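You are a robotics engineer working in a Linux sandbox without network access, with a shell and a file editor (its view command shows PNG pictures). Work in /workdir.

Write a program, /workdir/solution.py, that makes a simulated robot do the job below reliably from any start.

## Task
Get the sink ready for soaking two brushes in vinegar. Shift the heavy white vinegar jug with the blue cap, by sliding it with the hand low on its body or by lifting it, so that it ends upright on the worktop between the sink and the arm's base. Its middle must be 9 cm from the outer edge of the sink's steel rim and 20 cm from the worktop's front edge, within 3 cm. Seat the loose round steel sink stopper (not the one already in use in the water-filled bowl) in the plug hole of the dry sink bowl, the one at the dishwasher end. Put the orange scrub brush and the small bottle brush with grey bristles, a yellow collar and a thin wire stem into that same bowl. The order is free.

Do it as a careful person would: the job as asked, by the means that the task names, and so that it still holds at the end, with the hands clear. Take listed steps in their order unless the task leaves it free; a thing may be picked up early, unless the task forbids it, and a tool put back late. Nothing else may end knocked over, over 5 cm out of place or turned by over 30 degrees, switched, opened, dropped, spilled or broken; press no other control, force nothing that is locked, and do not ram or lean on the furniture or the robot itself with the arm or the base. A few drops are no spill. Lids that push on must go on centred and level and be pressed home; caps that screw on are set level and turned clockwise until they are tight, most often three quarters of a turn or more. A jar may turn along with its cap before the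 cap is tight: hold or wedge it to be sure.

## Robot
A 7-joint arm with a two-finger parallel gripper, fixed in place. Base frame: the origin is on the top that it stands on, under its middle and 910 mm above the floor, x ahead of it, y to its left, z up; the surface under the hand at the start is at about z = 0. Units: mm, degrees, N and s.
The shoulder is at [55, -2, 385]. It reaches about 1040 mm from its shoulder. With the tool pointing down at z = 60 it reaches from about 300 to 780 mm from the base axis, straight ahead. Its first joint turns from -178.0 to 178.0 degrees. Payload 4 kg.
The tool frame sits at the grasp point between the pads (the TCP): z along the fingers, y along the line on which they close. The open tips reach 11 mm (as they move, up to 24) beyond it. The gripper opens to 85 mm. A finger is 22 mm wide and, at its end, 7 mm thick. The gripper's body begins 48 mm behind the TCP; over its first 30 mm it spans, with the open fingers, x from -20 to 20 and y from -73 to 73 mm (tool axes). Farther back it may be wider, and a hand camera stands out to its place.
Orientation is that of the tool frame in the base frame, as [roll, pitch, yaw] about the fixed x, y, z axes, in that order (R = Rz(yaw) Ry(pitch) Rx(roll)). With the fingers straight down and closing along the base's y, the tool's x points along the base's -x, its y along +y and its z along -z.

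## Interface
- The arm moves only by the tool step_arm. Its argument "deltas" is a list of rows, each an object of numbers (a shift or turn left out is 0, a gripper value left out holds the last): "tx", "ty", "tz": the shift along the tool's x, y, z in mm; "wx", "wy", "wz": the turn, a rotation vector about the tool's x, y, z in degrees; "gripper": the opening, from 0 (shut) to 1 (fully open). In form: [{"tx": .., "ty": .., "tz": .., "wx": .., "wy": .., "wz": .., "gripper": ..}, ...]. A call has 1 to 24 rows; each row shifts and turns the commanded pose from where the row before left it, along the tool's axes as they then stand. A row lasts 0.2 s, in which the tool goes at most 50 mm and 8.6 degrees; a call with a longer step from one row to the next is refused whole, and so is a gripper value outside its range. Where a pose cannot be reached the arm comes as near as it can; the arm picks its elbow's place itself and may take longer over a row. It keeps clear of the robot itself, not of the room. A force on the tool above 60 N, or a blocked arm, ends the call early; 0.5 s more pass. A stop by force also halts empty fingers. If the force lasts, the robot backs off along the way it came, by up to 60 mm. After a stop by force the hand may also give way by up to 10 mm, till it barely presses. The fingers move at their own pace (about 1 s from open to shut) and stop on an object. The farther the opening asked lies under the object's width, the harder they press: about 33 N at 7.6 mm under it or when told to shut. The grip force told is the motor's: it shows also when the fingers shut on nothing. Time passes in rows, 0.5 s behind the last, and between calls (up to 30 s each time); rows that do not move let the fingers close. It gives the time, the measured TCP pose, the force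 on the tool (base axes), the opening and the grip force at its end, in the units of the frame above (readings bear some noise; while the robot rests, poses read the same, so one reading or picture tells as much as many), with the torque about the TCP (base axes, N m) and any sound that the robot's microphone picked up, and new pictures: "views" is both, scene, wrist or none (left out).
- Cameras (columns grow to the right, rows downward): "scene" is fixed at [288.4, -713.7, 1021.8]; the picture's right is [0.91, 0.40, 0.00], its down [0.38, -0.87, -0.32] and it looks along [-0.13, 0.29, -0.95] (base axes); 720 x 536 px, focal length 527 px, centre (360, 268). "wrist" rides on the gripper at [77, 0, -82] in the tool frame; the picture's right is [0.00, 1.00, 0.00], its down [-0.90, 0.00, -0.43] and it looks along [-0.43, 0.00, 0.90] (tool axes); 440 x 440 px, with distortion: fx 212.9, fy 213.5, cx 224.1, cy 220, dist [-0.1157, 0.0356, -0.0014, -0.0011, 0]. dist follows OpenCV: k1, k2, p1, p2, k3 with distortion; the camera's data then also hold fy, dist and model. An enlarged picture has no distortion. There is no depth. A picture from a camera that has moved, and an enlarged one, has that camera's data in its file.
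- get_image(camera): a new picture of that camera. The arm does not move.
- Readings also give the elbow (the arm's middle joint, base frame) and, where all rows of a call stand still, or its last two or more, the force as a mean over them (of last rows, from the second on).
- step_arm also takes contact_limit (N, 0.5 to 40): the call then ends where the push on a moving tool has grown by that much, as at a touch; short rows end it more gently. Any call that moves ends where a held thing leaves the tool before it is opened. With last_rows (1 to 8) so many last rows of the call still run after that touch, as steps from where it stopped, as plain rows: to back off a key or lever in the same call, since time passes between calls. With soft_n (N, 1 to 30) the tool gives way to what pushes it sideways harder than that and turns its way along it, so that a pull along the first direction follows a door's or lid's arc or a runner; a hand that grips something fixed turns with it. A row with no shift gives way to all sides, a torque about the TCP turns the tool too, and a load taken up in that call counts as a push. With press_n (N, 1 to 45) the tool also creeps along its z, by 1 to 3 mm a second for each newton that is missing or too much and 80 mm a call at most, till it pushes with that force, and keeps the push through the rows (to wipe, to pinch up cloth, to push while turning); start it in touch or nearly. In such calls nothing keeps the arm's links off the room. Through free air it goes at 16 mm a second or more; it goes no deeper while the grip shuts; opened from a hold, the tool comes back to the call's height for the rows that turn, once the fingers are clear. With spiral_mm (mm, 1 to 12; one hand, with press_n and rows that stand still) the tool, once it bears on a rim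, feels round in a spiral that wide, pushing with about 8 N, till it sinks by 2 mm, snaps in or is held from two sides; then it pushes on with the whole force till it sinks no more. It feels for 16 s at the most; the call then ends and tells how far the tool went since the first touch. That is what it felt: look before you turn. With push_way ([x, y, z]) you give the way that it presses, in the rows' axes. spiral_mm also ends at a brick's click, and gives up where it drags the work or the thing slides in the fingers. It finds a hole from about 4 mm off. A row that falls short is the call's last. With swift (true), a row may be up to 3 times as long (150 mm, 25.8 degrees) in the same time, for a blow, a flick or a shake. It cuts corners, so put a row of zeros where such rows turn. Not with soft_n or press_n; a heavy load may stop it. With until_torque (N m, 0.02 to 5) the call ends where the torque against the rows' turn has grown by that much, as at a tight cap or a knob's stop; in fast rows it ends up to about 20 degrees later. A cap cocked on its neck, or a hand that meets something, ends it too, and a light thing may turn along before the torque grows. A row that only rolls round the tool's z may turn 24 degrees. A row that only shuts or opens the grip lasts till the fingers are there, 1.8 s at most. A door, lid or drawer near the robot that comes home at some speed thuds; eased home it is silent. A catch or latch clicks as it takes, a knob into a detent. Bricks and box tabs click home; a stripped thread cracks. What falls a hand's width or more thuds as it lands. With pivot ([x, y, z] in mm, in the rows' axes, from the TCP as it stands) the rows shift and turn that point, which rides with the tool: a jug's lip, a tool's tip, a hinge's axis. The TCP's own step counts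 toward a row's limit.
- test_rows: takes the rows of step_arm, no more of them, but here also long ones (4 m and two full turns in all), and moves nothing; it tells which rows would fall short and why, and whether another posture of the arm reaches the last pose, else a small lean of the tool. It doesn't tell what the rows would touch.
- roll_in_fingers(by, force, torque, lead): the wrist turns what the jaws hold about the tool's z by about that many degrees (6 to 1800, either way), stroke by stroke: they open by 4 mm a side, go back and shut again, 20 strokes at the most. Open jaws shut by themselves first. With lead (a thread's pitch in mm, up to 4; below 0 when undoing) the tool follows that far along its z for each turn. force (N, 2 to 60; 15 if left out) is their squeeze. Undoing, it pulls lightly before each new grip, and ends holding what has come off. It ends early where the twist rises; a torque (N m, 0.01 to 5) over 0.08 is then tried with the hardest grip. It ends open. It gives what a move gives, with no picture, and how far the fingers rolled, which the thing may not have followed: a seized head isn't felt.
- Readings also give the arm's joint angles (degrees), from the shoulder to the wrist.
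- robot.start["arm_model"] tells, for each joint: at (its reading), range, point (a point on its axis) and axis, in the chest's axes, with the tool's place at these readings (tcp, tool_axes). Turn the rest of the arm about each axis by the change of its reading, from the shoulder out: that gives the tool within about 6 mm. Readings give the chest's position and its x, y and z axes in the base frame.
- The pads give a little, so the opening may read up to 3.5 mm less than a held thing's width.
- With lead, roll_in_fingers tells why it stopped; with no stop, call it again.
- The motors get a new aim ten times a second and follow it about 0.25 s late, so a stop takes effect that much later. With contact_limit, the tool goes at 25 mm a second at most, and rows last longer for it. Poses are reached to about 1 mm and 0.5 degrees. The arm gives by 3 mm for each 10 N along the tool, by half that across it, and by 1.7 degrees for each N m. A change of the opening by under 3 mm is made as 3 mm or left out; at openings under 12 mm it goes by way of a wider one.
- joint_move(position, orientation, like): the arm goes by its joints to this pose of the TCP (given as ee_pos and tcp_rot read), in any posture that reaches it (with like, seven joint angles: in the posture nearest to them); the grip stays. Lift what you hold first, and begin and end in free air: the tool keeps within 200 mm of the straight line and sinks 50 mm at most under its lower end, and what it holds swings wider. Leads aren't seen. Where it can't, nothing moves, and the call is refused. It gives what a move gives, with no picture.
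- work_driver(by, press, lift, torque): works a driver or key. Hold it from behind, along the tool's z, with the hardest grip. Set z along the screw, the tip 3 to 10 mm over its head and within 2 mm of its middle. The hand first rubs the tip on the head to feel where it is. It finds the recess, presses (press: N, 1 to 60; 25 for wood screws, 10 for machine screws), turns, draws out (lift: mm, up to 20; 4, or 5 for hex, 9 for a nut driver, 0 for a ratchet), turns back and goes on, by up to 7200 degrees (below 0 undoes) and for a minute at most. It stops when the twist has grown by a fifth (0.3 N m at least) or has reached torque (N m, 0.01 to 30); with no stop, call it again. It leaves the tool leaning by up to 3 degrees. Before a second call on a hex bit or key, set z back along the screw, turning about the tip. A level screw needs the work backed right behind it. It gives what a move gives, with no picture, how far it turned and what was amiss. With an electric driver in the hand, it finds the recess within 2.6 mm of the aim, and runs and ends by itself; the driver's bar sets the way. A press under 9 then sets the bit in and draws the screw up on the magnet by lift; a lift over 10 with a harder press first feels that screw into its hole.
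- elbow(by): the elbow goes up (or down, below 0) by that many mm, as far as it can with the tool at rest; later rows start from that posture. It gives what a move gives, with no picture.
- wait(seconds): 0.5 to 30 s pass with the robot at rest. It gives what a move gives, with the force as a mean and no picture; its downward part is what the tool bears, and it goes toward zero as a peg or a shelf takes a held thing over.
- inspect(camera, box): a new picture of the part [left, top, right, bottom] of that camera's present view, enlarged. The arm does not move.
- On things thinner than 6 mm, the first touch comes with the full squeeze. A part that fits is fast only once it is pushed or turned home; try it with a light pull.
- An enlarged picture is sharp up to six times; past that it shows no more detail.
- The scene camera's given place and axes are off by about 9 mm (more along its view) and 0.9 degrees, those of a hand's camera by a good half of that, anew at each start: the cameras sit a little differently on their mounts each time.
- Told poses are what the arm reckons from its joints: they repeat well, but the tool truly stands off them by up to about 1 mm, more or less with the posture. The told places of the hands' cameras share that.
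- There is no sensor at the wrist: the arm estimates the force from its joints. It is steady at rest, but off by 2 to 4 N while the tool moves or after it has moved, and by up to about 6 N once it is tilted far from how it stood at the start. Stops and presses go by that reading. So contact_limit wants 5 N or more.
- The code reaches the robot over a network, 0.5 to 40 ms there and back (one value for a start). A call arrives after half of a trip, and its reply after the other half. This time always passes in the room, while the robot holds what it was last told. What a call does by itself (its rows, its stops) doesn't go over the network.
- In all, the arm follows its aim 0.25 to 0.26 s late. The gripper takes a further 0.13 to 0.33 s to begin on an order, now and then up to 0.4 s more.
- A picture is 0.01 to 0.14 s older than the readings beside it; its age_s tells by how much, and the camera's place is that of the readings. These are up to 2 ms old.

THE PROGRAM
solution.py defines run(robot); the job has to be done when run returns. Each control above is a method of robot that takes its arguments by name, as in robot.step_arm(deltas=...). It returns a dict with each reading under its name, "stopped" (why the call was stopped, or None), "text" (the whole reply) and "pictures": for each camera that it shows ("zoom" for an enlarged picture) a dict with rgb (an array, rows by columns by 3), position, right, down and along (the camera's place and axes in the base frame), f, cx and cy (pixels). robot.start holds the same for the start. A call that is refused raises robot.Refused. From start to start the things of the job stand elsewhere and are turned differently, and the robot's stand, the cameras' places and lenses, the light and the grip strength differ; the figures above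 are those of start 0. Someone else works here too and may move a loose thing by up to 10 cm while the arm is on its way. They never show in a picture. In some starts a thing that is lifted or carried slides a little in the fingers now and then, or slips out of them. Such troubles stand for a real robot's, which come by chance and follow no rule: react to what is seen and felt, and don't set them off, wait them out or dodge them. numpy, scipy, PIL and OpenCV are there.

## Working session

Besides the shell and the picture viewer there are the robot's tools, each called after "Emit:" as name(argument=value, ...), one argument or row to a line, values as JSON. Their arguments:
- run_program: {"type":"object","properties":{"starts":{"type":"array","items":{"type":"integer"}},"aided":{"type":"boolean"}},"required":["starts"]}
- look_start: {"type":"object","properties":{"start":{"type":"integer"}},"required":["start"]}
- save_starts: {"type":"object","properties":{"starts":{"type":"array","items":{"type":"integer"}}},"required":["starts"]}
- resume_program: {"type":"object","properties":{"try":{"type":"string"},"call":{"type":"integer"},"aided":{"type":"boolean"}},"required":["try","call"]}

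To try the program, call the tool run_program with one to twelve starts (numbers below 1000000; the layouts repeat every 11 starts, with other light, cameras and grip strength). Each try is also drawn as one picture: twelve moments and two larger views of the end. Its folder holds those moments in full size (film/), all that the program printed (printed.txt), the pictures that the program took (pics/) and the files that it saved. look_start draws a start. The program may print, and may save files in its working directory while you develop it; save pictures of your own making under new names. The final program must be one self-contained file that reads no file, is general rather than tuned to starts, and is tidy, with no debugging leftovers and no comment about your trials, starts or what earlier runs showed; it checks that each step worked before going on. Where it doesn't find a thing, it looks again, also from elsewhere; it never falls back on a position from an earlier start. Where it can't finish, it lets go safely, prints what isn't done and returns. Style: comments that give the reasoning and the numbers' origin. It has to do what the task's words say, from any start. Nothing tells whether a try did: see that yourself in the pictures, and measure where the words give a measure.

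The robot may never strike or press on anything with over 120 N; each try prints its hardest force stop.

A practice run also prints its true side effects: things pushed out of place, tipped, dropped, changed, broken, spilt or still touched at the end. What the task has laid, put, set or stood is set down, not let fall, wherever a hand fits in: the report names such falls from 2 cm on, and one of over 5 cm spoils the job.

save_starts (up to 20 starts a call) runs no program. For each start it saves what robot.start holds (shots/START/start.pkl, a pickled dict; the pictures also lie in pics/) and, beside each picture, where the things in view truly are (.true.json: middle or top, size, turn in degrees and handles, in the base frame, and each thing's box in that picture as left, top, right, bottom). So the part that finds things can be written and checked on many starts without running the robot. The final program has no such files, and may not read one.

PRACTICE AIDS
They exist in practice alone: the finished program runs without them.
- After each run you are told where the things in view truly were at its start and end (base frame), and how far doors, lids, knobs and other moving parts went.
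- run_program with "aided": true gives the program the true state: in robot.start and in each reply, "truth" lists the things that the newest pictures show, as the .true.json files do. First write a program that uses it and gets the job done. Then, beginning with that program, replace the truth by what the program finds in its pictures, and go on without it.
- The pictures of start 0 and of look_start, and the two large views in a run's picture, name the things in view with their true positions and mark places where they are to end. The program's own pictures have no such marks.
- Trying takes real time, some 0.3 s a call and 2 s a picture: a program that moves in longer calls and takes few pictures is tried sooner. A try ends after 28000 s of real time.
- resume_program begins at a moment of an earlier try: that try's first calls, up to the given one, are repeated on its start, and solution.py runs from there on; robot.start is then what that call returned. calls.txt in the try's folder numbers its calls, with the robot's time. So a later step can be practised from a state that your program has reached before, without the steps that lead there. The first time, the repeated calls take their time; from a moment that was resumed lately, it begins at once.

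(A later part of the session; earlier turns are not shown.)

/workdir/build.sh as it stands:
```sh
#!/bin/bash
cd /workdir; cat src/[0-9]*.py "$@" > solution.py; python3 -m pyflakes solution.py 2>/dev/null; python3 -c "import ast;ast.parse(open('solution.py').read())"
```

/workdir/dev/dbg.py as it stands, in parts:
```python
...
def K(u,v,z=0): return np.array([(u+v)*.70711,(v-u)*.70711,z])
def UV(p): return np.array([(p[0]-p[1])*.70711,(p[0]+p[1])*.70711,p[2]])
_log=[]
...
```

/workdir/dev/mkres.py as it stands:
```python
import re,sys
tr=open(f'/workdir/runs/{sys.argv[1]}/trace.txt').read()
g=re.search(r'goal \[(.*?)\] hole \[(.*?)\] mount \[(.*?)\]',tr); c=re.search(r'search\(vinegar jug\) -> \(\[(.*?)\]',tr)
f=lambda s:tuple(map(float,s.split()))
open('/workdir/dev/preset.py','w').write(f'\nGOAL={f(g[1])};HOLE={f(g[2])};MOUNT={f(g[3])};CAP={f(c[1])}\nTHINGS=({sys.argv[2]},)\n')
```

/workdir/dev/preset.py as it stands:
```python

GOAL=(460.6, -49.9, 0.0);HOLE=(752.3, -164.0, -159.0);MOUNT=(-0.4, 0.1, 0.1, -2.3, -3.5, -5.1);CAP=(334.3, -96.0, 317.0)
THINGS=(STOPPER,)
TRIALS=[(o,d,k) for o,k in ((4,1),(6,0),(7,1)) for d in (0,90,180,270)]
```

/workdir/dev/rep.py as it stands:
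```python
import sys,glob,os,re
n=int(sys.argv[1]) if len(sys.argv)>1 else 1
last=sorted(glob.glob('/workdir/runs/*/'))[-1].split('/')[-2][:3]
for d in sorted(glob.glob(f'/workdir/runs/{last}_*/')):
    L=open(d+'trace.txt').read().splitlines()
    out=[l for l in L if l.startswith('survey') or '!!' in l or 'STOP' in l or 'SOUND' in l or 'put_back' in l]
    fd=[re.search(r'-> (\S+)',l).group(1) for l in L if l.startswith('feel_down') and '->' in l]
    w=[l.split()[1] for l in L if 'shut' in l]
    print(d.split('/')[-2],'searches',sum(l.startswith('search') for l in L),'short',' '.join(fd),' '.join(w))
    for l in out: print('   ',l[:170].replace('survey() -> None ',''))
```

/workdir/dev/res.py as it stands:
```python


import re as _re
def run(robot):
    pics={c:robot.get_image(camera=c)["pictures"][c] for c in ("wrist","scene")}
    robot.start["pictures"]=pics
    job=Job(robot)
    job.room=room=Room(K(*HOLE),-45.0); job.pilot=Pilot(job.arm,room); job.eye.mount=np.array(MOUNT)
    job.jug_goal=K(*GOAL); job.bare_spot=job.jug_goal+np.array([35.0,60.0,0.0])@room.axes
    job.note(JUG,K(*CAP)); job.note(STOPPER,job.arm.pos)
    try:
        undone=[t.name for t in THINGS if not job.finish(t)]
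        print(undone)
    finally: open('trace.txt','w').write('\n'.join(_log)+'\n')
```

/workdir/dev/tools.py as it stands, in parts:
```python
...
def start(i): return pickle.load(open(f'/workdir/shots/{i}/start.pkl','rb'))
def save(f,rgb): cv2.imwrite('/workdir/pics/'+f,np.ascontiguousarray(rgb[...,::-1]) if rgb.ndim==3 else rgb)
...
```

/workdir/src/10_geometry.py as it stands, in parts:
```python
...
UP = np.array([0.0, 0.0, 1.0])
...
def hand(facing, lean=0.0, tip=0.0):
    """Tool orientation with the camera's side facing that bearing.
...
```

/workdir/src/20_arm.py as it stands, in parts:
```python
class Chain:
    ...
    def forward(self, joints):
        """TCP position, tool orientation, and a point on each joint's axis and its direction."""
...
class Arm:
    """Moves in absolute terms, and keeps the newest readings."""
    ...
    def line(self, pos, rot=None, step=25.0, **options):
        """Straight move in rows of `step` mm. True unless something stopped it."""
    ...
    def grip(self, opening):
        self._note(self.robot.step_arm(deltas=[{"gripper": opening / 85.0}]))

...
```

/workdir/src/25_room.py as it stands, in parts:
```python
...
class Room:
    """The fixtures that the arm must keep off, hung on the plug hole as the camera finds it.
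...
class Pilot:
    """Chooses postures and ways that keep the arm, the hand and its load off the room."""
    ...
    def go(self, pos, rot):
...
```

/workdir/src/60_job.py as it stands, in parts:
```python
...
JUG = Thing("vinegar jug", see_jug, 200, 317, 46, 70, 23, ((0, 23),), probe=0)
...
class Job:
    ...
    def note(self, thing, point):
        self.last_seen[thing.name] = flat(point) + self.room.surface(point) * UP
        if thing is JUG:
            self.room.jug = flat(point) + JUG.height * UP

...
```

```bash
cd /workdir; python3 dev/rep.py; cut -c1-200 runs/045_start126/trace.txt | head -90; ls runs/045_start126/pics | head -80 | tr '\n' ' '
```

```text
045_start123 searches 8 short -0.9 -0.8 1.8 -1.2 -0.4 -2.3 0.2 0.2 w16.8 w22.8 w6.8 w45.1
    goal [462.1 -60.9   0. ] hole [ 754.  -164.1 -159. ] mount [ 0.6  0.4 -0.4  1.5  0.5 10.3] cpu13
045_start124 searches 18 short 0.1 11.2 11.6 1.6 -0.2 1.1 -5.6 1.7 0.4 11.0 10.4 11.0 10.2 9.8 10.9 0.6 -2.5 -0.4 -0.5 -0.1 w16.6 w16.6 w22.7 w25.2 w24.8 w24.8 w24.1 w6.8 w6.8 w45.7 w46.1
    goal [462.4 -59.9   0. ] hole [ 755.1 -164.6 -159. ] mount [-0.1 -0.1  0.2  0.9  1.6 -6.9] cpu13
      STOP t176.2 [ 491.7 -390.5   94. ] w0.0 q[ -82.   65.    4.   57.    8.   63. -148.] stopped in row 5: the held thing left the tool; the commande
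      STOP t295.2 [ 391.7 -337.2  114. ] w0.0 q[-97.  44.  -2. 109. -15.  14.  56.] stopped in row 8: the held thing left the tool; the commande
      STOP t507.6 [ 370.4 -111.7  342.3] w2.5 q[-69.  11.   1. 106.   0.  62.   8.] stopped in row 2: the held thing left the tool; the commande
045_start125 searches 8 short -1.4 -0.5 0.3 -0.4 -1.3 -2.3 -0.3 0.5 w16.6 w22.7 w6.7 w45.4
    goal [460.2 -59.2   0. ] hole [ 752.9 -164.4 -159. ] mount [-0.3 -0.4  0.1 -2.4 -5.2  4.4] cpu13
045_start126 searches 18 short 1.8 -4.3 -0.3 1.3 -1.8 0.7 0.7 w16.4 w25.4 w25.7 w25.0 w23.0 w6.6 w45.6
    goal [463.1 -61.4   0. ] hole [ 754.4 -168.5 -159. ] mount [ 0.8 -0.7  0.   5.7 -3.9 -5.5] cpu13
      STOP t103.8 [ 713.  -158.8  -11.1] w0.0 q[-62.  71.   0.  68.  -4.  23.   8.] stopped in row 1: the held thing left the tool; the commande
045_start127 searches 8 short -0.5 0.8 -1.5 2.2 -0.2 -2.9 0.7 0.0 w16.4 w23.0 w6.6 w45.6
    goal [462.1 -59.1   0. ] hole [ 753.3 -165.1 -159. ] mount [ 0.  -0.3  0.3 -0.3  1.4  8.3] cpu14
045_start128 searches 8 short -0.2 -0.3 3.2 -1.4 -0.0 -2.3 -0.2 0.3 w16.5 w22.9 w6.7 w45.5
    goal [461.7 -59.8   0. ] hole [ 752.9 -163.6 -159. ] mount [-0.5  0.6 -0.6 -5.2  0.3 12.7] cpu12
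045_start129 searches 8 short -0.4 -0.4 0.6 0.3 0.0 -0.5 -0.9 0.1 w16.5 w23.2 w6.7 w45.1
    goal [462.1 -51.6   0. ] hole [ 754.1 -164.  -159. ] mount [-0.1  0.1  0.9 -2.3 -2.1  3. ] cpu14
045_start130 searches 8 short -0.1 -0.6 -0.6 2.0 0.1 -2.0 0.2 0.2 w16.6 w22.7 w6.7 w46.1
    goal [463.  -50.3   0. ] hole [ 754. -165. -159.] mount [-0.1  0.6 -0.2 -0.1 -1.  -1.3] cpu13
045_start131 searches 8 short 0.2 -0.6 -6.6 1.9 0.9 -2.1 -0.4 0.0 w16.5 w25.1 w25.1 w24.1 w6.9 w45.9
    goal [465. -61.   0.] hole [ 754.6 -166.9 -159. ] mount [-0.1 -0.  -0.8  2.5  0.5  7.8] cpu13
045_start132 searches 9 short -1.1 -0.6 -1.8 1.0 -0.9 2.1 -0.3 -2.7 0.7 0.0 w16.4 w16.4 w22.8 w6.8 w46.0
    goal [463. -59.   0.] hole [ 754.  -164.7 -159. ] mount [ 0.   0.3 -0.2  4.3 -0.4 -7.1] cpu14
045_start133 searches 8 short -0.4 -0.5 2.2 -1.0 -0.5 -2.2 -0.1 0.0 w16.8 w22.8 w6.8 w45.2
    goal [459.8 -61.7   0. ] hole [ 753.2 -165.9 -159. ] mount [-0.4  0.3  0.2 -3.1 -3.9  9.3] cpu13
045_start134 searches 8 short -0.8 -0.8 -2.5 3.2 -1.3 -2.7 0.8 -0.3 w16.8 w23.1 w6.7 w45.1
    goal [460.1 -59.4   0. ] hole [ 752.8 -166.6 -159. ] mount [ -0.2  -0.3   1.2   3.6  -1.1 -10.5] cpu12
find_sink() -> Room [ 741.6 -165.6 -159. ] -45.3  cpu3
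  POSTURE [-88.7   1.9   0.   91.2 -10.   86.5  88.3] got [-71.5   1.4  18.2  91.8 -10.8  86.5  89. ]
search(vinegar jug) -> ([ 306.6 -143.8  317. ], 24.0)  cpu0
survey() -> None goal [463.1 -61.4   0. ] hole [ 754.4 -168.5 -159. ] mount [ 0.8 -0.7  0.   5.7 -3.9 -5.5] cpu13
stopper_is_seated() -> False aim [ 754.4 -168.5 -159. ] cpu1
search(sink stopper) -> ([ 508.1 -263.9   14. ], -72.8)  cpu0
plan(sink stopper) -> (hand(-103,18,-0), [ 754.4 -168.5 -162. ], hand(-58,18,-0))  cpu0
take_aim(sink stopper) -> ([ 506.3 -262.5   14. ], -72.5)  cpu1
feel_down([ 504.5 -259.7   39.2]) -> 1.8 F[-1.4  0.1  0.9] w27.7 el[ 357. -102.  625.] cpu0
  shut w16.4 at [ 504.7 -258.8   41.2]
  STOP t103.8 [ 713.  -158.8  -11.1] w0.0 q[-62.  71.   0.  68.  -4.  23.   8.] stopped in row 1: the held thing left the tool; the commande
search(sink stopper) -> ([ 701.1 -210.3 -145. ], -61.9)  cpu1
plan(sink stopper) -> (hand(-107,33,-0), [498.3  -1.5  20. ], hand(-122,33,-0))  cpu0
take_aim(sink stopper) -> ([ 698.6 -206.1 -139. ], -61.4)  cpu0
search(sink stopper) -> ([ 702.  -210.8 -145. ], -62.1)  cpu0
plan(sink stopper) -> (hand(-107,33,-0), [498.3  -1.5  20. ], hand(-122,33,-0))  cpu0
take_aim(sink stopper) -> ([ 698.3 -206.2 -139. ], -61.4)  cpu0
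search(sink stopper) -> ([ 702. -211. -145.], -62.1)  cpu0
plan(sink stopper) -> (hand(-107,33,-0), [498.3  -1.5  20. ], hand(-122,33,-0))  cpu0
take_aim(sink stopper) -> ([ 698.4 -206.2 -139. ], -61.4)  cpu0
search(sink stopper) -> ([ 702.1 -211.1 -145. ], -61.9)  cpu1
plan(sink stopper) -> (hand(-107,33,-0), [498.3  -1.5  20. ], hand(-122,33,-0))  cpu0
take_aim(sink stopper) -> ([ 698.7 -206.4 -139. ], -61.5)  cpu1
search(sink stopper) -> ([ 701.9 -210.2 -145. ], -62.0)  cpu0
plan(sink stopper) -> (hand(-107,33,-0), [498.3  -1.5  20. ], hand(-122,33,-0))  cpu0
take_aim(sink stopper) -> ([ 699.1 -206.3 -139. ], -61.4)  cpu1
search(sink stopper) -> ([ 701.1 -210.4 -145. ], -62.2)  cpu1
plan(sink stopper) -> (hand(-107,33,-0), [498.3  -1.5  20. ], hand(-122,33,-0))  cpu0
take_aim(sink stopper) -> ([ 698.6 -206.1 -139. ], -61.4)  cpu1
search(sink stopper) -> ([ 702.2 -210.4 -145. ], -62.1)  cpu1
plan(sink stopper) -> (hand(-107,33,-0), [498.3  -1.5  20. ], hand(-122,33,-0))  cpu0
take_aim(sink stopper) -> ([ 699.  -206.4 -139. ], -61.4)  cpu1
search(sink stopper) -> ([ 702.2 -210.5 -145. ], -62.1)  cpu1
plan(sink stopper) -> (hand(-107,33,-0), [498.3  -1.5  20. ], hand(-122,33,-0))  cpu0
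take_aim(sink stopper) -> ([ 698.5 -206.  -139. ], -61.4)  cpu1
search(sink stopper) -> ([ 702.  -211.3 -145. ], -62.2)  cpu0
plan(sink stopper) -> (hand(-107,33,-0), [498.3  -1.5  20. ], hand(-122,33,-0))  cpu0
take_aim(sink stopper) -> ([ 698.5 -206.1 -139. ], -61.4)  cpu1
stopper_is_seated() -> False aim [ 754.4 -168.5 -159. ] cpu1
search(sink stopper) -> ([ 702.  -211.4 -145. ], -62.2)  cpu0
search(scrub brush) -> ([ 477.  -400.7   10. ], 133.5)  cpu0
plan(scrub brush) -> (hand(133,10,6), [ 764.9  -58.6 -149. ], hand(-45,10,-0))  cpu0
take_aim(scrub brush) -> ([ 481.7 -395.2   27.3], 133.8)  cpu1
feel_down([ 485.  -393.3   46. ]) -> -4.3 F[0.  1.7 5.4] w36.3 el[ 350. -201.  537.] cpu0
  shut w25.4 at [ 485.6 -392.6   43.4]
  shut w25.7 at [ 484.4 -392.7   43.4]
  shut w25.0 at [ 485.6 -392.4   45.3]
  shut w23.0 at [ 486.2 -392.6   48.9]
feel_down([ 761.7  -58.6 -127.3]) -> -0.3 F[-1.  -0.1  1.9] w22.6 el[457. -25. 363.] cpu0
search(scrub brush) -> ([ 772.7  -61.  -149. ], -48.6)  cpu0
search(bottle brush) -> ([ 405.2 -353.2   12. ], -53.7)  cpu0
plan(bottle brush) -> (hand(-54,14,-6), [ 704.8  -78.3 -147. ], hand(-75,14,-0))  cpu0
take_aim(bottle brush) -> ([ 404.6 -355.1   12. ], -54.5)  cpu5
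feel_down([ 410.9 -354.5   27.4]) -> 1.3 F[-0.8  0.7  2.2] w16.4 el[ 252. -237.  620.] cpu0
  shut w6.6 at [ 411.2 -354.5   28.8]
feel_down([ 710.1  -81.4 -130.1]) -> -1.8 F[-1.1 -0.3  2.3] w6.6 el[457. -20. 418.] cpu0
search(bottle brush) -> ([ 692.1  -89.3 -147. ], -68.8)  cpu0
search(vinegar jug) -> ([ 312.8 -141.5  317. ], 20.0)  cpu0
take_aim(vinegar jug) -> ([ 311.  -139.6  317. ], 20.0)  cpu0
feel_down([ 311.  -139.6  314.2]) -> 0.7 F[0.1 0.4 1.7] w70.6 el[ 91.   0. 801.] cpu0
  shut w45.6 at [ 311.6 -139.1  315.3]
feel_down([458.3 -71.5 315.3]) -> 0.7 F[-1.6  0.6  2.1] w45.6 el[187. -14. 776.] cpu0
search(vinegar jug) -> ([454.9 -73.2 317. ], 24.0)  cpu0
000_scene.json 000_scene.png 000_wrist.json 000_wrist.png 010_zoom.json 010_zoom.png 011_zoom.json 011_zoom.png 012_zoom.json 012_zoom.png 015_zoom.json 015_zoom.png 017_zoom.json 017_zoom.png 020_zoom.json 020_zoom.png 024_zoom.json 024_zoom.png 026_zoom.json 026_zoom.png 030_zoom.json 030_zoom.png 035_zoom.json 035_zoom.png 039_zoom.json 039_zoom.png 041_zoom.json 041_zoom.png 045_zoom.json 045_zoom.png 046_zoom.json 046_zoom.png 050_zoom.json 050_zoom.png 052_zoom.json 052_zoom.png 069_zoom.json 069_zoom.png 070_zoom.json 070_zoom.png 076_zoom.json 076_zoom.png 078_zoom.json 078_zoom.png 085_zoom.json 085_zoom.png 086_zoom.json 086_zoom.png 094_zoom.json 094_zoom.png 096_zoom.json 096_zoom.png 103_zoom.json 103_zoom.png 104_zoom.json 104_zoom.png 111_zoom.json 111_zoom.png 114_zoom.json 114_zoom.png 121_zoom.json 121_zoom.png 122_zoom.json 122_zoom.png 129_zoom.json 129_zoom.png 131_zoom.json 131_zoom.png 138_zoom.json 138_zoom.png 139_zoom.json 139_zoom.png 146_zoom.json 146_zoom.png 148_zoom.json 148_zoom.png 155_zoom.json 155_zoom.png 156_zoom.json 156_zoom.png 
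```

```bash
cd /workdir; sed -n 45,100p runs/045_start126/calls.txt | cut -c1-260; cat mont.py; python3 - <<'E'
from PIL import Image
d='runs/045_start126/pics/'
ims=[Image.open(d+f'{n:03d}_zoom.png').resize((440,440)) for n in (69,70,76,78)]
W=Image.new('RGB',(1760,440))
for i,m in enumerate(ims): W.paste(m,(440*i,0))
W.save('pics/m126.png')
E
```

```text
45 91.7 s step_arm
46 92.8 s step_arm
47 94.9 s step_arm
48 100.0 s joint_move
49 101.4 s joint_move
50 103.0 s joint_move
51 103.8 s step_arm
52 105.3 s step_arm
53 107.0 s step_arm
54 108.8 s joint_move
55 108.8 s inspect
56 109.3 s inspect
57 111.4 s step_arm
58 114.9 s joint_move
59 118.2 s joint_move
60 118.2 s inspect
61 120.3 s joint_move
62 120.3 s inspect
63 121.6 s step_arm
64 122.3 s step_arm
65 124.0 s step_arm
66 128.1 s joint_move
67 131.9 s joint_move
68 131.9 s inspect
69 132.2 s inspect
70 133.1 s step_arm
71 137.6 s joint_move
72 141.9 s joint_move
73 143.8 s joint_move
74 145.8 s joint_move
75 145.8 s inspect
76 147.8 s joint_move
77 147.8 s inspect
78 148.9 s step_arm
79 149.7 s step_arm
80 151.4 s step_arm
81 155.3 s joint_move
82 159.2 s joint_move
83 159.2 s inspect
84 159.6 s inspect
85 160.6 s step_arm
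86 165.1 s joint_move
87 169.4 s joint_move
88 171.3 s joint_move
89 173.3 s joint_move
90 173.3 s inspect
91 175.3 s joint_move
92 175.3 s inspect
93 176.6 s step_arm
94 177.3 s step_arm
95 179.2 s step_arm
96 183.2 s joint_move
97 187.1 s joint_move
98 187.1 s inspect
99 187.6 s inspect
100 188.4 s step_arm
import sys
from PIL import Image
out=sys.argv[1]; cols=int(sys.argv[2]); S=int(sys.argv[3]); fs=sys.argv[4:]
ims=[Image.open(f).convert('RGB') for f in fs]
for i in ims: i.thumbnail((S,S),Image.LANCZOS)
w=max(i.width for i in ims); h=max(i.height for i in ims)
rows=(len(ims)+cols-1)//cols
m=Image.new('RGB',(w*cols,h*rows))
for k,i in enumerate(ims): m.paste(i,((k%cols)*w,(k//cols)*h))
m.save(out)
```

View /workdir/pics/m126.png

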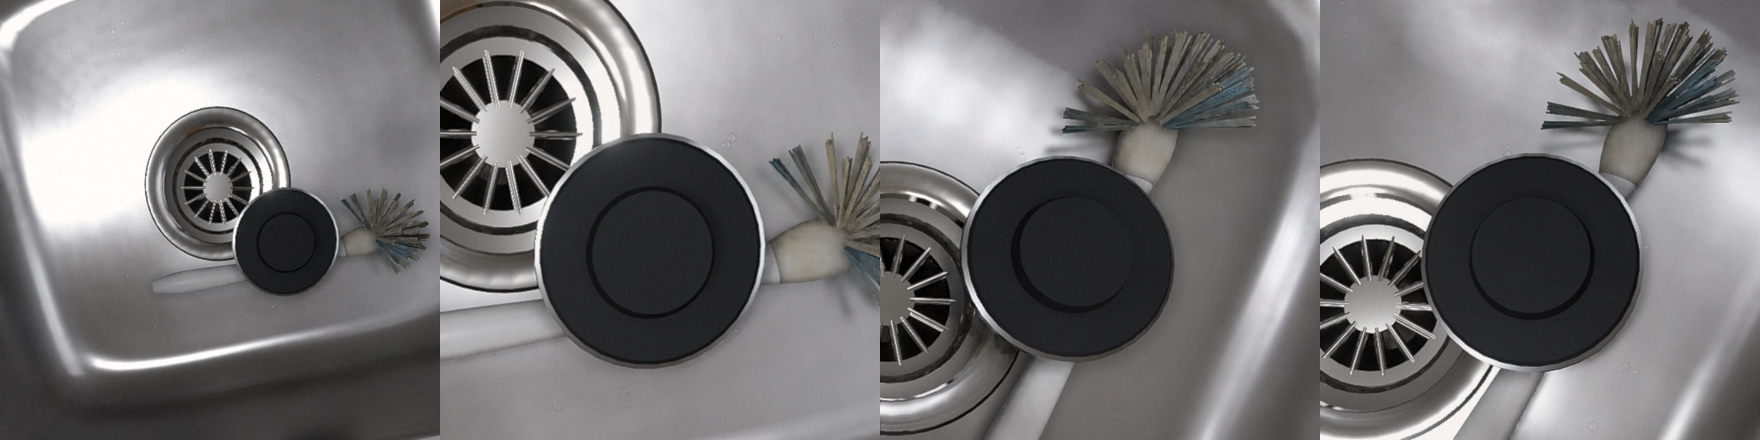

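```bash
cd /workdir; python3 dev/mkres.py 045_start126 STOPPER; cat > dev/verbose.py <<'E'

_line=Arm.line
def _vline(self,pos,rot=None,step=25.0,**o):
    p0,f0=self.pos.copy(),self.force.copy()
    r=_line(self,pos,rot,step,**o)
    _log.append(f'    line {UV(p0)} -> {UV(pos)} got {UV(self.pos)} F{UV(f0)}->{UV(self.force)} q{self.joints.round()} el{UV(self.chain.forward(self.joints)[2][3]).round()} {o} {self.stopped}')
    if not r and hasattr(self,'snap'): self.robot.get_image(camera='scene')
    return r
Arm.line=_vline
Arm.snap=True
E
echo "ATTEMPTS=2" >> dev/preset.py; ./build.sh dev/dbg.py dev/verbose.py dev/preset.py dev/res.py
```

```text
(no output)
```

Emit:
resume_program(
  try="045_start126",
  call=54,
)

```text
start 126: the program ran to its end; ended at 171 s after 40 calls; force stops 0; side effects: stopper right tipped; stopper right was dropped, not set down; picture: runs/046_start126/film.png
truly, at the start (base frame, mm): cleaning vinegar jug middle [146.0, -312.0, 157.0], turned 24.0 degrees; sink-side worktop top [293.0, -364.0, 0.0], turned 135.0 degrees; sink stopper middle [174.0, -543.0, 14.0], turned -38.0 degrees; right plug hole top [416.0, -650.0, -176.0], turned 135.0 degrees; bottle brush middle [45.0, -542.0, 15.0], turned 126.0 degrees; right sink bowl top [411.0, -672.0, -159.0], turned 135.0 degrees; scrub brush middle [25.0, -584.0, 27.0], turned 135.0 degrees; big plastic cup middle [280.0, -175.0, 142.0], turned 180.0 degrees; big plastic cup middle [280.0, -175.0, 122.0], turned 112.0 degrees; big plastic cup middle [280.0, -175.0, 103.0], turned 135.0 degrees; vinegar jug cap middle [125.0, -317.0, 309.0], turned 24.0 degrees
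truly, at the end (base frame, mm): cleaning vinegar jug middle [146.0, -312.0, 157.0], turned 24.0 degrees; sink-side worktop top [293.0, -364.0, 0.0], turned 135.0 degrees; sink stopper middle [349.0, -642.0, -147.0], turned -143.0 degrees; right plug hole top [416.0, -650.0, -176.0], turned 135.0 degrees; bottle brush middle [45.0, -542.0, 15.0], turned 126.0 degrees; right sink bowl top [411.0, -672.0, -159.0], turned 135.0 degrees; scrub brush middle [25.0, -584.0, 27.0], turned 135.0 degrees; pull-down spray head middle [401.0, -726.0, 198.0], slid to -0.0 (shut 0.0, open 60.0); soap dispenser pump middle [134.0, -738.0, 62.0], slid to -0.0 (shut 0.0, open 14.0); spout brush middle [69.0, -731.0, 106.0], turned -47.0 degrees; crumpled plastic wrap middle [101.0, -476.0, 19.0]; straw brush middle [33.0, -721.0, 89.0], turned -47.0 degrees; dish brush middle [11.0, -680.0, 123.0], turned -45.0 degrees; dish soap cap middle [223.0, -890.0, 156.0], turned 141.0 degrees; foam sponge middle [114.0, -787.0, 26.0]; plastic cleaning pick middle [43.0, -664.0, 20.0], turned 127.0 degrees
truly, parts that move: pull-down spray head slides from 0 (shut) to 60 (open) mm: -0 at the start, -0 to -0 on the way, -0 at the end; soap dispenser pump slides from 0 (shut) to 14 (open) mm: -0 at the start, -0 to -0 on the way, -0 at the end; tap heat collar turns from 0 (shut) to 60 (open) degrees: 0 at the start, 0 to 0 on the way, 0 at the end
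The sink stopper: the fingers did not get round it.
The sink stopper: the fingers did not get round it.
['sink stopper']
```

```bash
cd /workdir; cut -c1-330 runs/046_start126/trace.txt; ls runs/046_start126/pics | grep scene.png
```

```text
stopper_is_seated() -> False aim [ 754.4 -168.5 -159. ] cpu1
search(sink stopper) -> ([ 702.  -211.7 -145. ], -62.1)  cpu1
plan(sink stopper) -> (hand(-107,33,-0), [498.1  -1.4  20. ], hand(-122,33,-0))  cpu0
take_aim(sink stopper) -> ([ 697.9 -206.5 -139. ], -61.5)  cpu0
    line [ 666.2 -144.5  -22.5] -> [ 661.4 -137.6  -72.7] got [ 667.2 -144.7  -23. ] F[-0.1  0.7  1.5]->[-0.4  0.4  0.9] q[ -47.   72.    3.   80.   69.   27. -122.] el[442.  22. 514.] {'contact_limit': 10.0} stopped in row 1: the force on the tool changed by as much as was asked; the commanded pose now lies on the row's line, a
    line [ 667.  -144.6  -22.9] -> [632.  -76.6  94.4] got [629.9 -76.9  93.5] F[-0.3  0.1  1.2]->[-0.9 -0.6 -1.8] q[ -42.   56.    0.   93.   64.   33. -122.] el[389.  57. 622.] {} None
stopper_is_seated() -> False aim [ 754.4 -168.5 -159. ] cpu1
search(sink stopper) -> ([ 702.2 -210.9 -145. ], -62.1)  cpu1
plan(sink stopper) -> (hand(-107,33,-0), [498.1  -1.4  20. ], hand(-122,33,-0))  cpu0
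take_aim(sink stopper) -> ([ 698.8 -206.2 -139. ], -61.4)  cpu1
    line [ 667.  -144.   -22.1] -> [ 661.2 -137.8  -72.7] got [ 667.  -143.6  -22.8] F[-0.7 -1.4 -0.3]->[-0.5 -0.2  0.1] q[ -47.   72.    3.   80.   69.   27. -122.] el[442.  21. 514.] {'contact_limit': 10.0} stopped in row 1: the force on the tool changed by as much as was asked; the commanded pose now lies on the row's line, a
    line [ 667.1 -143.7  -22.6] -> [631.7 -76.1  94.8] got [630.  -76.2  93.8] F[-0.5 -0.5 -0.1]->[-0.6 -0.6 -1.9] q[ -42.   56.   -0.   93.   64.   34. -121.] el[390.  56. 622.] {} None
stopper_is_seated() -> False aim [ 754.4 -168.5 -159. ] cpu1
search(sink stopper) -> ([ 702.9 -211.3 -145. ], -62.0)  cpu0
071_scene.png
086_scene.png
107_scene.png
```

```bash
cd /workdir; cat > dev/exp1.py <<'E'

def run(robot):
    pics={c:robot.get_image(camera=c)["pictures"][c] for c in ("wrist","scene")}
    robot.start["pictures"]=pics
    job=Job(robot); arm=job.arm
    job.room=room=Room(K(*HOLE),-45.0); job.pilot=Pilot(job.arm,room); job.eye.mount=np.array(MOUNT)
    job.note(JUG,K(*CAP)); del Arm.snap
    rot=hand(-107,33); a=K(666.2,-144.5,-22.5); b=K(661.4,-137.6,-72.7)
    try:
        arm.grip(85)
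        for lim,step,again in ((10,25,0),(10,25,1),(10,5,0),(13,25,0),(16,25,0),(20,25,0),(6,2.5,0)):
            _log.append(f'--- {lim} {step}')
            job.pilot.go(a+60*UP,rot); job.pilot.go(a,rot)
            for _ in range(1+2*again):
                if arm.line(b,rot,step=step,contact_limit=lim): break
            _log.append('      '+arm.text.replace('\n',' | ')[:400])
    finally: open('trace.txt','w').write('\n'.join(_log)+'\n')
E
./build.sh dev/dbg.py dev/verbose.py dev/preset.py dev/exp1.py; cut -c1-170 runs/045_start124/trace.txt | sed -n 4,70p
```

```text
stopper_is_seated() -> False aim [ 755.1 -164.6 -159. ] cpu1
search(sink stopper) -> ([ 525.8 -327.2   14. ], -77.0)  cpu1
plan(sink stopper) -> (hand(-77,18,-0), [ 755.1 -164.6 -162. ], hand(-62,18,-0))  cpu0
take_aim(sink stopper) -> ([ 525.1 -327.8   14. ], -77.2)  cpu1
feel_down([ 522.2 -326.    39.2]) -> 0.1 F[-1.1  0.8 -0.5] w28.4 el[ 314. -188.  609.] cpu0
  shut w16.6 at [ 522.4 -325.8   40.3]
feel_down([ 752.  -163.7 -135.7]) -> 11.2 F[-1.2  2.2  1.3] w15.8 el[446. -77. 392.] cpu0
feel_down([ 752.  -163.7 -135.7]) -> 11.6 F[-0.3  1.  -0.4] w15.8 el[446. -77. 391.] cpu0
stopper_is_seated() -> False aim [ 752.3 -164.5 -159. ] cpu1
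search(sink stopper) -> ([ 760.  -164.3 -161. ], -57.1)  cpu0
plan(sink stopper) -> (hand(-57,18,-0), [ 752.3 -164.5 -162. ], hand(-57,18,-0))  cpu0
take_aim(sink stopper) -> ([ 759.9 -165.2 -161. ], -56.9)  cpu1
feel_down([ 756.7 -164.5 -135.8]) -> 1.6 F[-0.3  1.6  0.9] w28.4 el[444. -84. 378.] cpu0
  shut w16.6 at [ 755.9 -165.  -133.5]
feel_down([ 749.1 -163.8 -134.5]) -> -0.2 F[1.  0.6 0.5] w16.6 el[444. -84. 383.] cpu0
stopper_is_seated() -> True aim [ 752.9 -164.8 -159. ] cpu1
search(scrub brush) -> ([ 477.5 -400.4   10. ], 131.5)  cpu0
plan(scrub brush) -> (hand(132,10,6), [ 762.4  -54.7 -149. ], hand(-45,10,-0))  cpu0
take_aim(scrub brush) -> ([ 479.3 -396.6   28.2], 132.4)  cpu1
feel_down([ 482.7 -394.7   46.8]) -> 1.1 F[-1.3  0.6  0.5] w36.0 el[ 347. -204.  539.] cpu0
  shut w22.7 at [ 483.1 -396.    48.8]
  STOP t176.2 [ 491.7 -390.5   94. ] w0.0 q[ -82.   65.    4.   57.    8.   63. -148.] stopped in row 5: the held thing left the tool; the commande
search(scrub brush) -> ([ 478.6 -400.    10. ], 128.1)  cpu1
plan(scrub brush) -> (hand(128,10,6), [ 762.4  -54.7 -149. ], hand(-45,10,-0))  cpu0
take_aim(scrub brush) -> ([ 481.7 -396.6   27.6], 129.8)  cpu1
feel_down([ 485.2 -394.9   46.2]) -> -5.6 F[1.3 2.3 1.3] w36.4 el[ 351. -203.  533.] cpu0
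  shut w25.2 at [ 485.4 -390.6   42.5]
  shut w24.8 at [ 485.3 -390.7   42.6]
  shut w24.8 at [ 485.9 -390.3   44.2]
  shut w24.1 at [ 486.6 -390.3   47.2]
feel_down([ 759.2  -54.7 -129.3]) -> 1.7 F[2.  0.  1.8] w22.3 el[458. -21. 370.] cpu0
search(scrub brush) -> ([ 766.6  -57.1 -149. ], -47.5)  cpu0
search(bottle brush) -> ([ 405.5 -350.1   12. ], -52.9)  cpu0
plan(bottle brush) -> (hand(-53,14,-6), [ 732.6  -94.9 -147. ], hand(-60,14,-0))  cpu0
take_aim(bottle brush) -> ([ 406.3 -350.3   12. ], -54.0)  cpu0
feel_down([ 412.6 -349.7   27.4]) -> 0.4 F[ 1.9  0.8 -0.2] w17.3 el[ 252. -237.  619.] cpu0
  shut w6.8 at [ 412.  -349.9   27.6]
  STOP t295.2 [ 391.7 -337.2  114. ] w0.0 q[-97.  44.  -2. 109. -15.  14.  56.] stopped in row 8: the held thing left the tool; the commande
search(bottle brush) -> ([ 470.6 -363.6   12. ], -53.5)  cpu0
plan(bottle brush) -> (hand(-54,14,-12), [ 732.6  -94.9 -147. ], hand(-60,14,-0))  cpu0
take_aim(bottle brush) -> ([ 468.4 -364.4   12. ], -53.1)  cpu0
feel_down([ 474.9 -362.1   27.1]) -> 11.0 F[0.1 0.  0.6] w16.9 el[ 303. -196.  614.] cpu0
search(bottle brush) -> ([ 466.6 -362.2   12. ], -54.5)  cpu0
plan(bottle brush) -> (hand(-55,14,-12), [ 732.6  -94.9 -147. ], hand(-60,14,-0))  cpu0
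take_aim(bottle brush) -> ([ 465.2 -362.2   12. ], -54.4)  cpu0
feel_down([ 471.3 -363.3   27.8]) -> 10.4 F[1.1 3.3 0.3] w16.9 el[ 301. -197.  615.] cpu0
search(bottle brush) -> ([ 463.3 -364.8   12. ], -55.8)  cpu0
plan(bottle brush) -> (hand(-56,14,-12), [ 732.6  -94.9 -147. ], hand(-60,14,-0))  cpu0
take_aim(bottle brush) -> ([ 462.9 -365.2   12. ], -56.7)  cpu0
feel_down([ 470.2 -360.1   26.4]) -> 11.0 F[-0.1  1.1 -0.1] w16.9 el[ 308. -189.  614.] cpu0
search(bottle brush) -> ([ 459.4 -361.7   12. ], -57.1)  cpu0
plan(bottle brush) -> (hand(-57,14,-12), [ 732.6  -94.9 -147. ], hand(-60,14,-0))  cpu0
take_aim(bottle brush) -> ([ 458.4 -362.2   12. ], -56.6)  cpu2
feel_down([ 465.  -360.3   27.1]) -> 10.2 F[0.4 2.3 1.4] w16.9 el[ 307. -190.  616.] cpu0
search(bottle brush) -> ([ 456.8 -360.3   12. ], -56.6)  cpu0
plan(bottle brush) -> (hand(-57,14,-12), [ 732.6  -94.9 -147. ], hand(-60,14,-0))  cpu0
take_aim(bottle brush) -> ([ 455.6 -360.3   12. ], -56.4)  cpu1
feel_down([ 461.7 -361.6   27.8]) -> 9.8 F[1.3 3.1 0.7] w16.9 el[ 305. -191.  616.] cpu0
search(bottle brush) -> ([ 452.4 -363.1   12. ], -57.9)  cpu0
plan(bottle brush) -> (hand(-58,14,-12), [ 732.6  -94.9 -147. ], hand(-60,14,-0))  cpu0
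take_aim(bottle brush) -> ([ 450.3 -364.1   12. ], -55.3)  cpu1
feel_down([ 457.6 -358.8   26.4]) -> 10.9 F[0.5 1.3 0.2] w16.9 el[ 299. -196.  618.] cpu0
search(bottle brush) -> ([ 446.1 -353.3   12. ], -56.8)  cpu0
plan(bottle brush) -> (hand(-57,14,-6), [ 732.6  -94.9 -147. ], hand(-60,14,-0))  cpu0
take_aim(bottle brush) -> ([ 445.4 -354.3   12. ], -55.4)  cpu0
feel_down([ 451.7 -353.9   27.4]) -> 0.6 F[0.  0.7 0.4] w16.9 el[ 280. -222.  611.] cpu0
  shut w6.8 at [ 451.3 -353.8   27.9]
```

Emit:
resume_program(
  try="045_start126",
  call=54,
)

```text
start 126: the program ran to its end; ended at 144 s after 27 calls; force stops 0; side effects: stopper right tipped; stopper right was dropped, not set down; picture: runs/047_start126/film.png
truly, at the start (base frame, mm): cleaning vinegar jug middle [146.0, -312.0, 157.0], turned 24.0 degrees; sink-side worktop top [293.0, -364.0, 0.0], turned 135.0 degrees; sink stopper middle [174.0, -543.0, 14.0], turned -38.0 degrees; right plug hole top [416.0, -650.0, -176.0], turned 135.0 degrees; bottle brush middle [45.0, -542.0, 15.0], turned 126.0 degrees; right sink bowl top [411.0, -672.0, -159.0], turned 135.0 degrees; scrub brush middle [25.0, -584.0, 27.0], turned 135.0 degrees; big plastic cup middle [280.0, -175.0, 142.0], turned 180.0 degrees; big plastic cup middle [280.0, -175.0, 122.0], turned 112.0 degrees; big plastic cup middle [280.0, -175.0, 103.0], turned 135.0 degrees; vinegar jug cap middle [125.0, -317.0, 309.0], turned 24.0 degrees
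truly, at the end (base frame, mm): cleaning vinegar jug middle [146.0, -312.0, 157.0], turned 24.0 degrees; sink-side worktop top [293.0, -364.0, 0.0], turned 135.0 degrees; sink stopper middle [349.0, -642.0, -147.0], turned -143.0 degrees; right plug hole top [416.0, -650.0, -176.0], turned 135.0 degrees; bottle brush middle [45.0, -542.0, 15.0], turned 126.0 degrees; right sink bowl top [411.0, -672.0, -159.0], turned 135.0 degrees; scrub brush middle [25.0, -584.0, 27.0], turned 135.0 degrees; pot brush middle [344.0, -636.0, -140.0], turned -135.0 degrees; pull-down spray head middle [401.0, -726.0, 198.0], slid to -0.0 (shut 0.0, open 60.0); crumpled plastic wrap middle [101.0, -476.0, 19.0]; soap dispenser pump middle [134.0, -738.0, 62.0], slid to -0.0 (shut 0.0, open 14.0); foam sponge middle [114.0, -787.0, 26.0]; plastic cleaning pick middle [43.0, -664.0, 20.0], turned 127.0 degrees; dish soap bottle middle [223.0, -890.0, 78.0], turned 141.0 degrees; golf ball middle [8.0, -617.0, 39.0], turned 135.0 degrees; tea infuser middle [33.0, -670.0, 24.0], turned 45.0 degrees
truly, parts that move: pull-down spray head slides from 0 (shut) to 60 (open) mm: -0 at the start, -0 to -0 on the way, -0 at the end; soap dispenser pump slides from 0 (shut) to 14 (open) mm: -0 at the start, -0 to -0 on the way, -0 at the end
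```

```bash
cd /workdir; cut -c1-420 runs/047_start126/trace.txt; ls runs/045_start124/pics | grep png | tr '\n' ' '
```

```text
--- 10 25
    line [ 665.9 -144.5  -22.6] -> [ 661.4 -137.6  -72.7] got [ 669.1 -144.   -24.7] F[-1.3 -0.1  1.6]->[-1.3 -0.3  1.4] q[ -48.   72.    2.   79.   71.   28. -123.] el[443.  15. 512.] {'contact_limit': 10} stopped in row 1: the force on the tool changed by as much as was asked; the commanded pose now lies on the row's line, as far along as the tool got
      clock: 120.7 | ee_pos: [371.3, -575.0, -24.7] | tcp_rot: [179.7, -33.0, -106.7] | ft_force: [-1.1, 0.7, 1.4] | torque: [0.03, -0.5, -0.05] | grip_width: 85.0 | gripper_force: 0.0 | joint angles: [-48.2, 72.4, 1.5, 79.3, 70.9, 28.0, -122.7] | elbow: [322.9, -302.0, 512.1] | joints allow a turn about the tool's z of: [160.0, -300.0] | chest position: [0.0, -0.1, 384.8] | chest axes: [[1.0, 0.0, 0.0]
--- 10 25
    line [ 666.4 -144.4  -22.7] -> [ 661.4 -137.6  -72.7] got [ 666.2 -144.3  -23.2] F[-0.9 -0.5  0.4]->[-1.3 -0.2  1.9] q[ -48.   72.    2.   80.   70.   27. -122.] el[442.  19. 515.] {'contact_limit': 10} stopped in row 1: the force on the tool changed by as much as was asked; the commanded pose now lies on the row's line, as far along as the tool got
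    line [ 666.2 -144.3  -23.2] -> [ 661.4 -137.6  -72.7] got [ 666.3 -143.9  -23.4] F[-1.3 -0.2  1.9]->[-0.8  0.5  3.2] q[ -48.   72.    3.   80.   69.   27. -122.] el[442.  19. 515.] {'contact_limit': 10} stopped in row 1: the force on the tool changed by as much as was asked; the commanded pose now lies on the row's line, as far along as the tool got
    line [ 666.3 -143.9  -23.4] -> [ 661.4 -137.6  -72.7] got [ 665.9 -144.2  -23.5] F[-0.8  0.5  3.2]->[-1.4  0.   2.5] q[ -47.   72.    3.   80.   69.   28. -121.] el[442.  20. 514.] {'contact_limit': 10} stopped in row 1: the force on the tool changed by as much as was asked; the commanded pose now lies on the row's line, as far along as the tool got
      clock: 126.3 | ee_pos: [368.9, -572.8, -23.5] | tcp_rot: [179.1, -32.9, -106.7] | ft_force: [-1.0, 1.0, 2.5] | torque: [0.11, -0.28, -0.05] | grip_width: 85.0 | gripper_force: 0.3 | joint angles: [-47.4, 72.1, 2.7, 79.7, 68.7, 27.7, -121.3] | elbow: [327.0, -298.0, 514.2] | joints allow a turn about the tool's z of: [160.0, -300.0] | chest position: [0.0, -0.1, 384.8] | chest axes: [[1.0, 0.0, 0.0
--- 10 5
    line [ 666.5 -144.6  -22.3] -> [ 661.4 -137.6  -72.7] got [ 666.7 -144.4  -22.8] F[-1.1  0.1 -0.3]->[-0.5 -0.2  2.2] q[ -48.   72.    2.   80.   71.   28. -123.] el[442.  14. 515.] {'contact_limit': 10} stopped in row 3: the force on the tool changed by as much as was asked; the commanded pose now lies on the row's line, as far along as the tool got
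      clock: 129.5 | ee_pos: [369.3, -573.5, -22.8] | tcp_rot: [179.8, -32.8, -106.9] | ft_force: [-0.5, 0.2, 2.2] | torque: [0.36, -0.18, -0.04] | grip_width: 85.0 | gripper_force: 0.1 | joint angles: [-48.3, 71.9, 1.5, 80.1, 71.1, 27.7, -123.0] | elbow: [321.9, -302.1, 514.9] | joints allow a turn about the tool's z of: [160.0, -300.0] | chest position: [0.0, -0.1, 384.8] | chest axes: [[1.0, 0.0, 0.0
--- 13 25
    line [ 666.6 -143.9  -22.7] -> [ 661.4 -137.6  -72.7] got [ 666.  -144.2  -23.2] F[-1.  -1.   1.1]->[-2.3 -0.2  1.7] q[ -47.   72.    3.   80.   70.   28. -122.] el[442.  20. 514.] {'contact_limit': 13} stopped in row 1: the force on the tool changed by as much as was asked; the commanded pose now lies on the row's line, as far along as the tool got
      clock: 132.9 | ee_pos: [369.0, -572.9, -23.2] | tcp_rot: [179.2, -33.1, -106.6] | ft_force: [-1.8, 1.5, 1.7] | torque: [-0.05, -0.48, 0.07] | grip_width: 85.0 | gripper_force: 0.0 | joint angles: [-47.4, 72.1, 2.6, 79.8, 69.6, 27.7, -122.1] | elbow: [327.0, -298.9, 513.9] | joints allow a turn about the tool's z of: [160.0, -300.0] | chest position: [0.0, -0.1, 384.8] | chest axes: [[1.0, 0.0, 0.0
--- 16 25
    line [ 666.5 -144.4  -22.4] -> [ 661.4 -137.6  -72.7] got [ 666.7 -144.4  -23.4] F[-0.3  0.3  0.8]->[0.3 0.4 2.1] q[ -48.   72.    2.   80.   69.   28. -121.] el[442.  16. 514.] {'contact_limit': 16} stopped in row 2: the force on the tool changed by as much as was asked; the commanded pose now lies on the row's line, as far along as the tool got
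      clock: 136.5 | ee_pos: [369.3, -573.5, -23.4] | tcp_rot: [179.2, -32.7, -106.5] | ft_force: [0.5, 0.1, 2.1] | torque: [0.3, -0.28, -0.21] | grip_width: 85.0 | gripper_force: 0.1 | joint angles: [-48.0, 72.1, 2.0, 79.6, 69.4, 27.8, -121.3] | elbow: [323.9, -300.8, 514.0] | joints allow a turn about the tool's z of: [160.0, -300.0] | chest position: [0.0, -0.1, 384.8] | chest axes: [[1.0, 0.0, 0.0],
--- 20 25
    line [ 666.  -144.2  -22.5] -> [ 661.4 -137.6  -72.7] got [ 666.1 -144.1  -24.1] F[-1.6 -0.1  1.3]->[-1.8 -0.2  4. ] q[ -48.   72.    2.   79.   69.   28. -121.] el[443.  17. 513.] {'contact_limit': 20} stopped in row 2: the force on the tool changed by as much as was asked; the commanded pose now lies on the row's line, as far along as the tool got
      clock: 140.2 | ee_pos: [369.1, -572.9, -24.1] | tcp_rot: [178.6, -32.8, -106.1] | ft_force: [-1.4, 1.1, 4.0] | torque: [0.13, -0.34, -0.15] | grip_width: 85.0 | gripper_force: 0.0 | joint angles: [-47.9, 72.3, 1.8, 79.2, 69.0, 28.5, -120.6] | elbow: [324.9, -300.9, 512.0] | joints allow a turn about the tool's z of: [160.0, -300.0] | chest position: [0.0, -0.1, 384.8] | chest axes: [[1.0, 0.0, 0.0
--- 6 2.5
    line [ 666.7 -144.   -22.4] -> [ 661.4 -137.6  -72.7] got [ 666.5 -144.4  -22.9] F[-1.7 -1.3  1. ]->[-1.8 -0.6  2.3] q[ -48.   72.    3.   80.   70.   27. -122.] el[442.  19. 515.] {'contact_limit': 6} stopped in row 3: the force on the tool changed by as much as was asked; the commanded pose now lies on the row's line, as far along as the tool got
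      clock: 143.6 | ee_pos: [369.2, -573.4, -22.9] | tcp_rot: [179.6, -32.8, -106.7] | ft_force: [-1.7, 0.8, 2.3] | torque: [0.16, -0.48, 0.1] | grip_width: 85.0 | gripper_force: 0.1 | joint angles: [-47.6, 72.0, 2.7, 80.1, 69.8, 27.0, -122.3] | elbow: [326.2, -299.0, 515.0] | joints allow a turn about the tool's z of: [160.0, -300.0] | chest position: [0.0, -0.1, 384.8] | chest axes: [[1.0, 0.0, 0.0],
000_scene.png 000_wrist.png 010_zoom.png 011_zoom.png 012_zoom.png 013_zoom.png 016_zoom.png 018_zoom.png 021_zoom.png 025_zoom.png 027_zoom.png 031_zoom.png 036_zoom.png 040_zoom.png 042_zoom.png 046_zoom.png 047_zoom.png 051_zoom.png 053_zoom.png 075_zoom.png 078_zoom.png 079_zoom.png 082_zoom.png 084_zoom.png 101_zoom.png 104_zoom.png 107_zoom.png 112_zoom.png 114_zoom.png 127_zoom.png 129_zoom.png 135_zoom.png 137_zoom.png 166_zoom.png 169_zoom.png 172_zoom.png 176_zoom.png 178_zoom.png 189_zoom.png 192_zoom.png 196_zoom.png 198_zoom.png 206_zoom.png 208_zoom.png 212_zoom.png 214_zoom.png 222_zoom.png 224_zoom.png 228_zoom.png 231_zoom.png 239_zoom.png 241_zoom.png 245_zoom.png 248_zoom.png 255_zoom.png 258_zoom.png 261_zoom.png 264_zoom.png 272_zoom.png 274_zoom.png 277_zoom.png 280_zoom.png 289_zoom.png 291_zoom.png 295_zoom.png 297_zoom.png 313_zoom.png 317_zoom.png 320_zoom.png 331_zoom.png 334_zoom.png 347_zoom.png 
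```

```bash
cd /workdir; python3 - <<'E'
from PIL import Image
a=Image.open('runs/046_start126/pics/086_scene.png'); print(a.size)
b=Image.open('runs/046_start126/pics/071_scene.png')
W=Image.new('RGB',(1440,700))
W.paste(a.crop((380,20,700,330)).resize((720,700),Image.LANCZOS),(0,0)); W.paste(a,(720,0))
W.save('pics/m126b.png')
E
python3 mont.py pics/m124.png 4 440 runs/045_start124/pics/{206,208,212,214}_zoom.png
```

```text
(720, 536)
```

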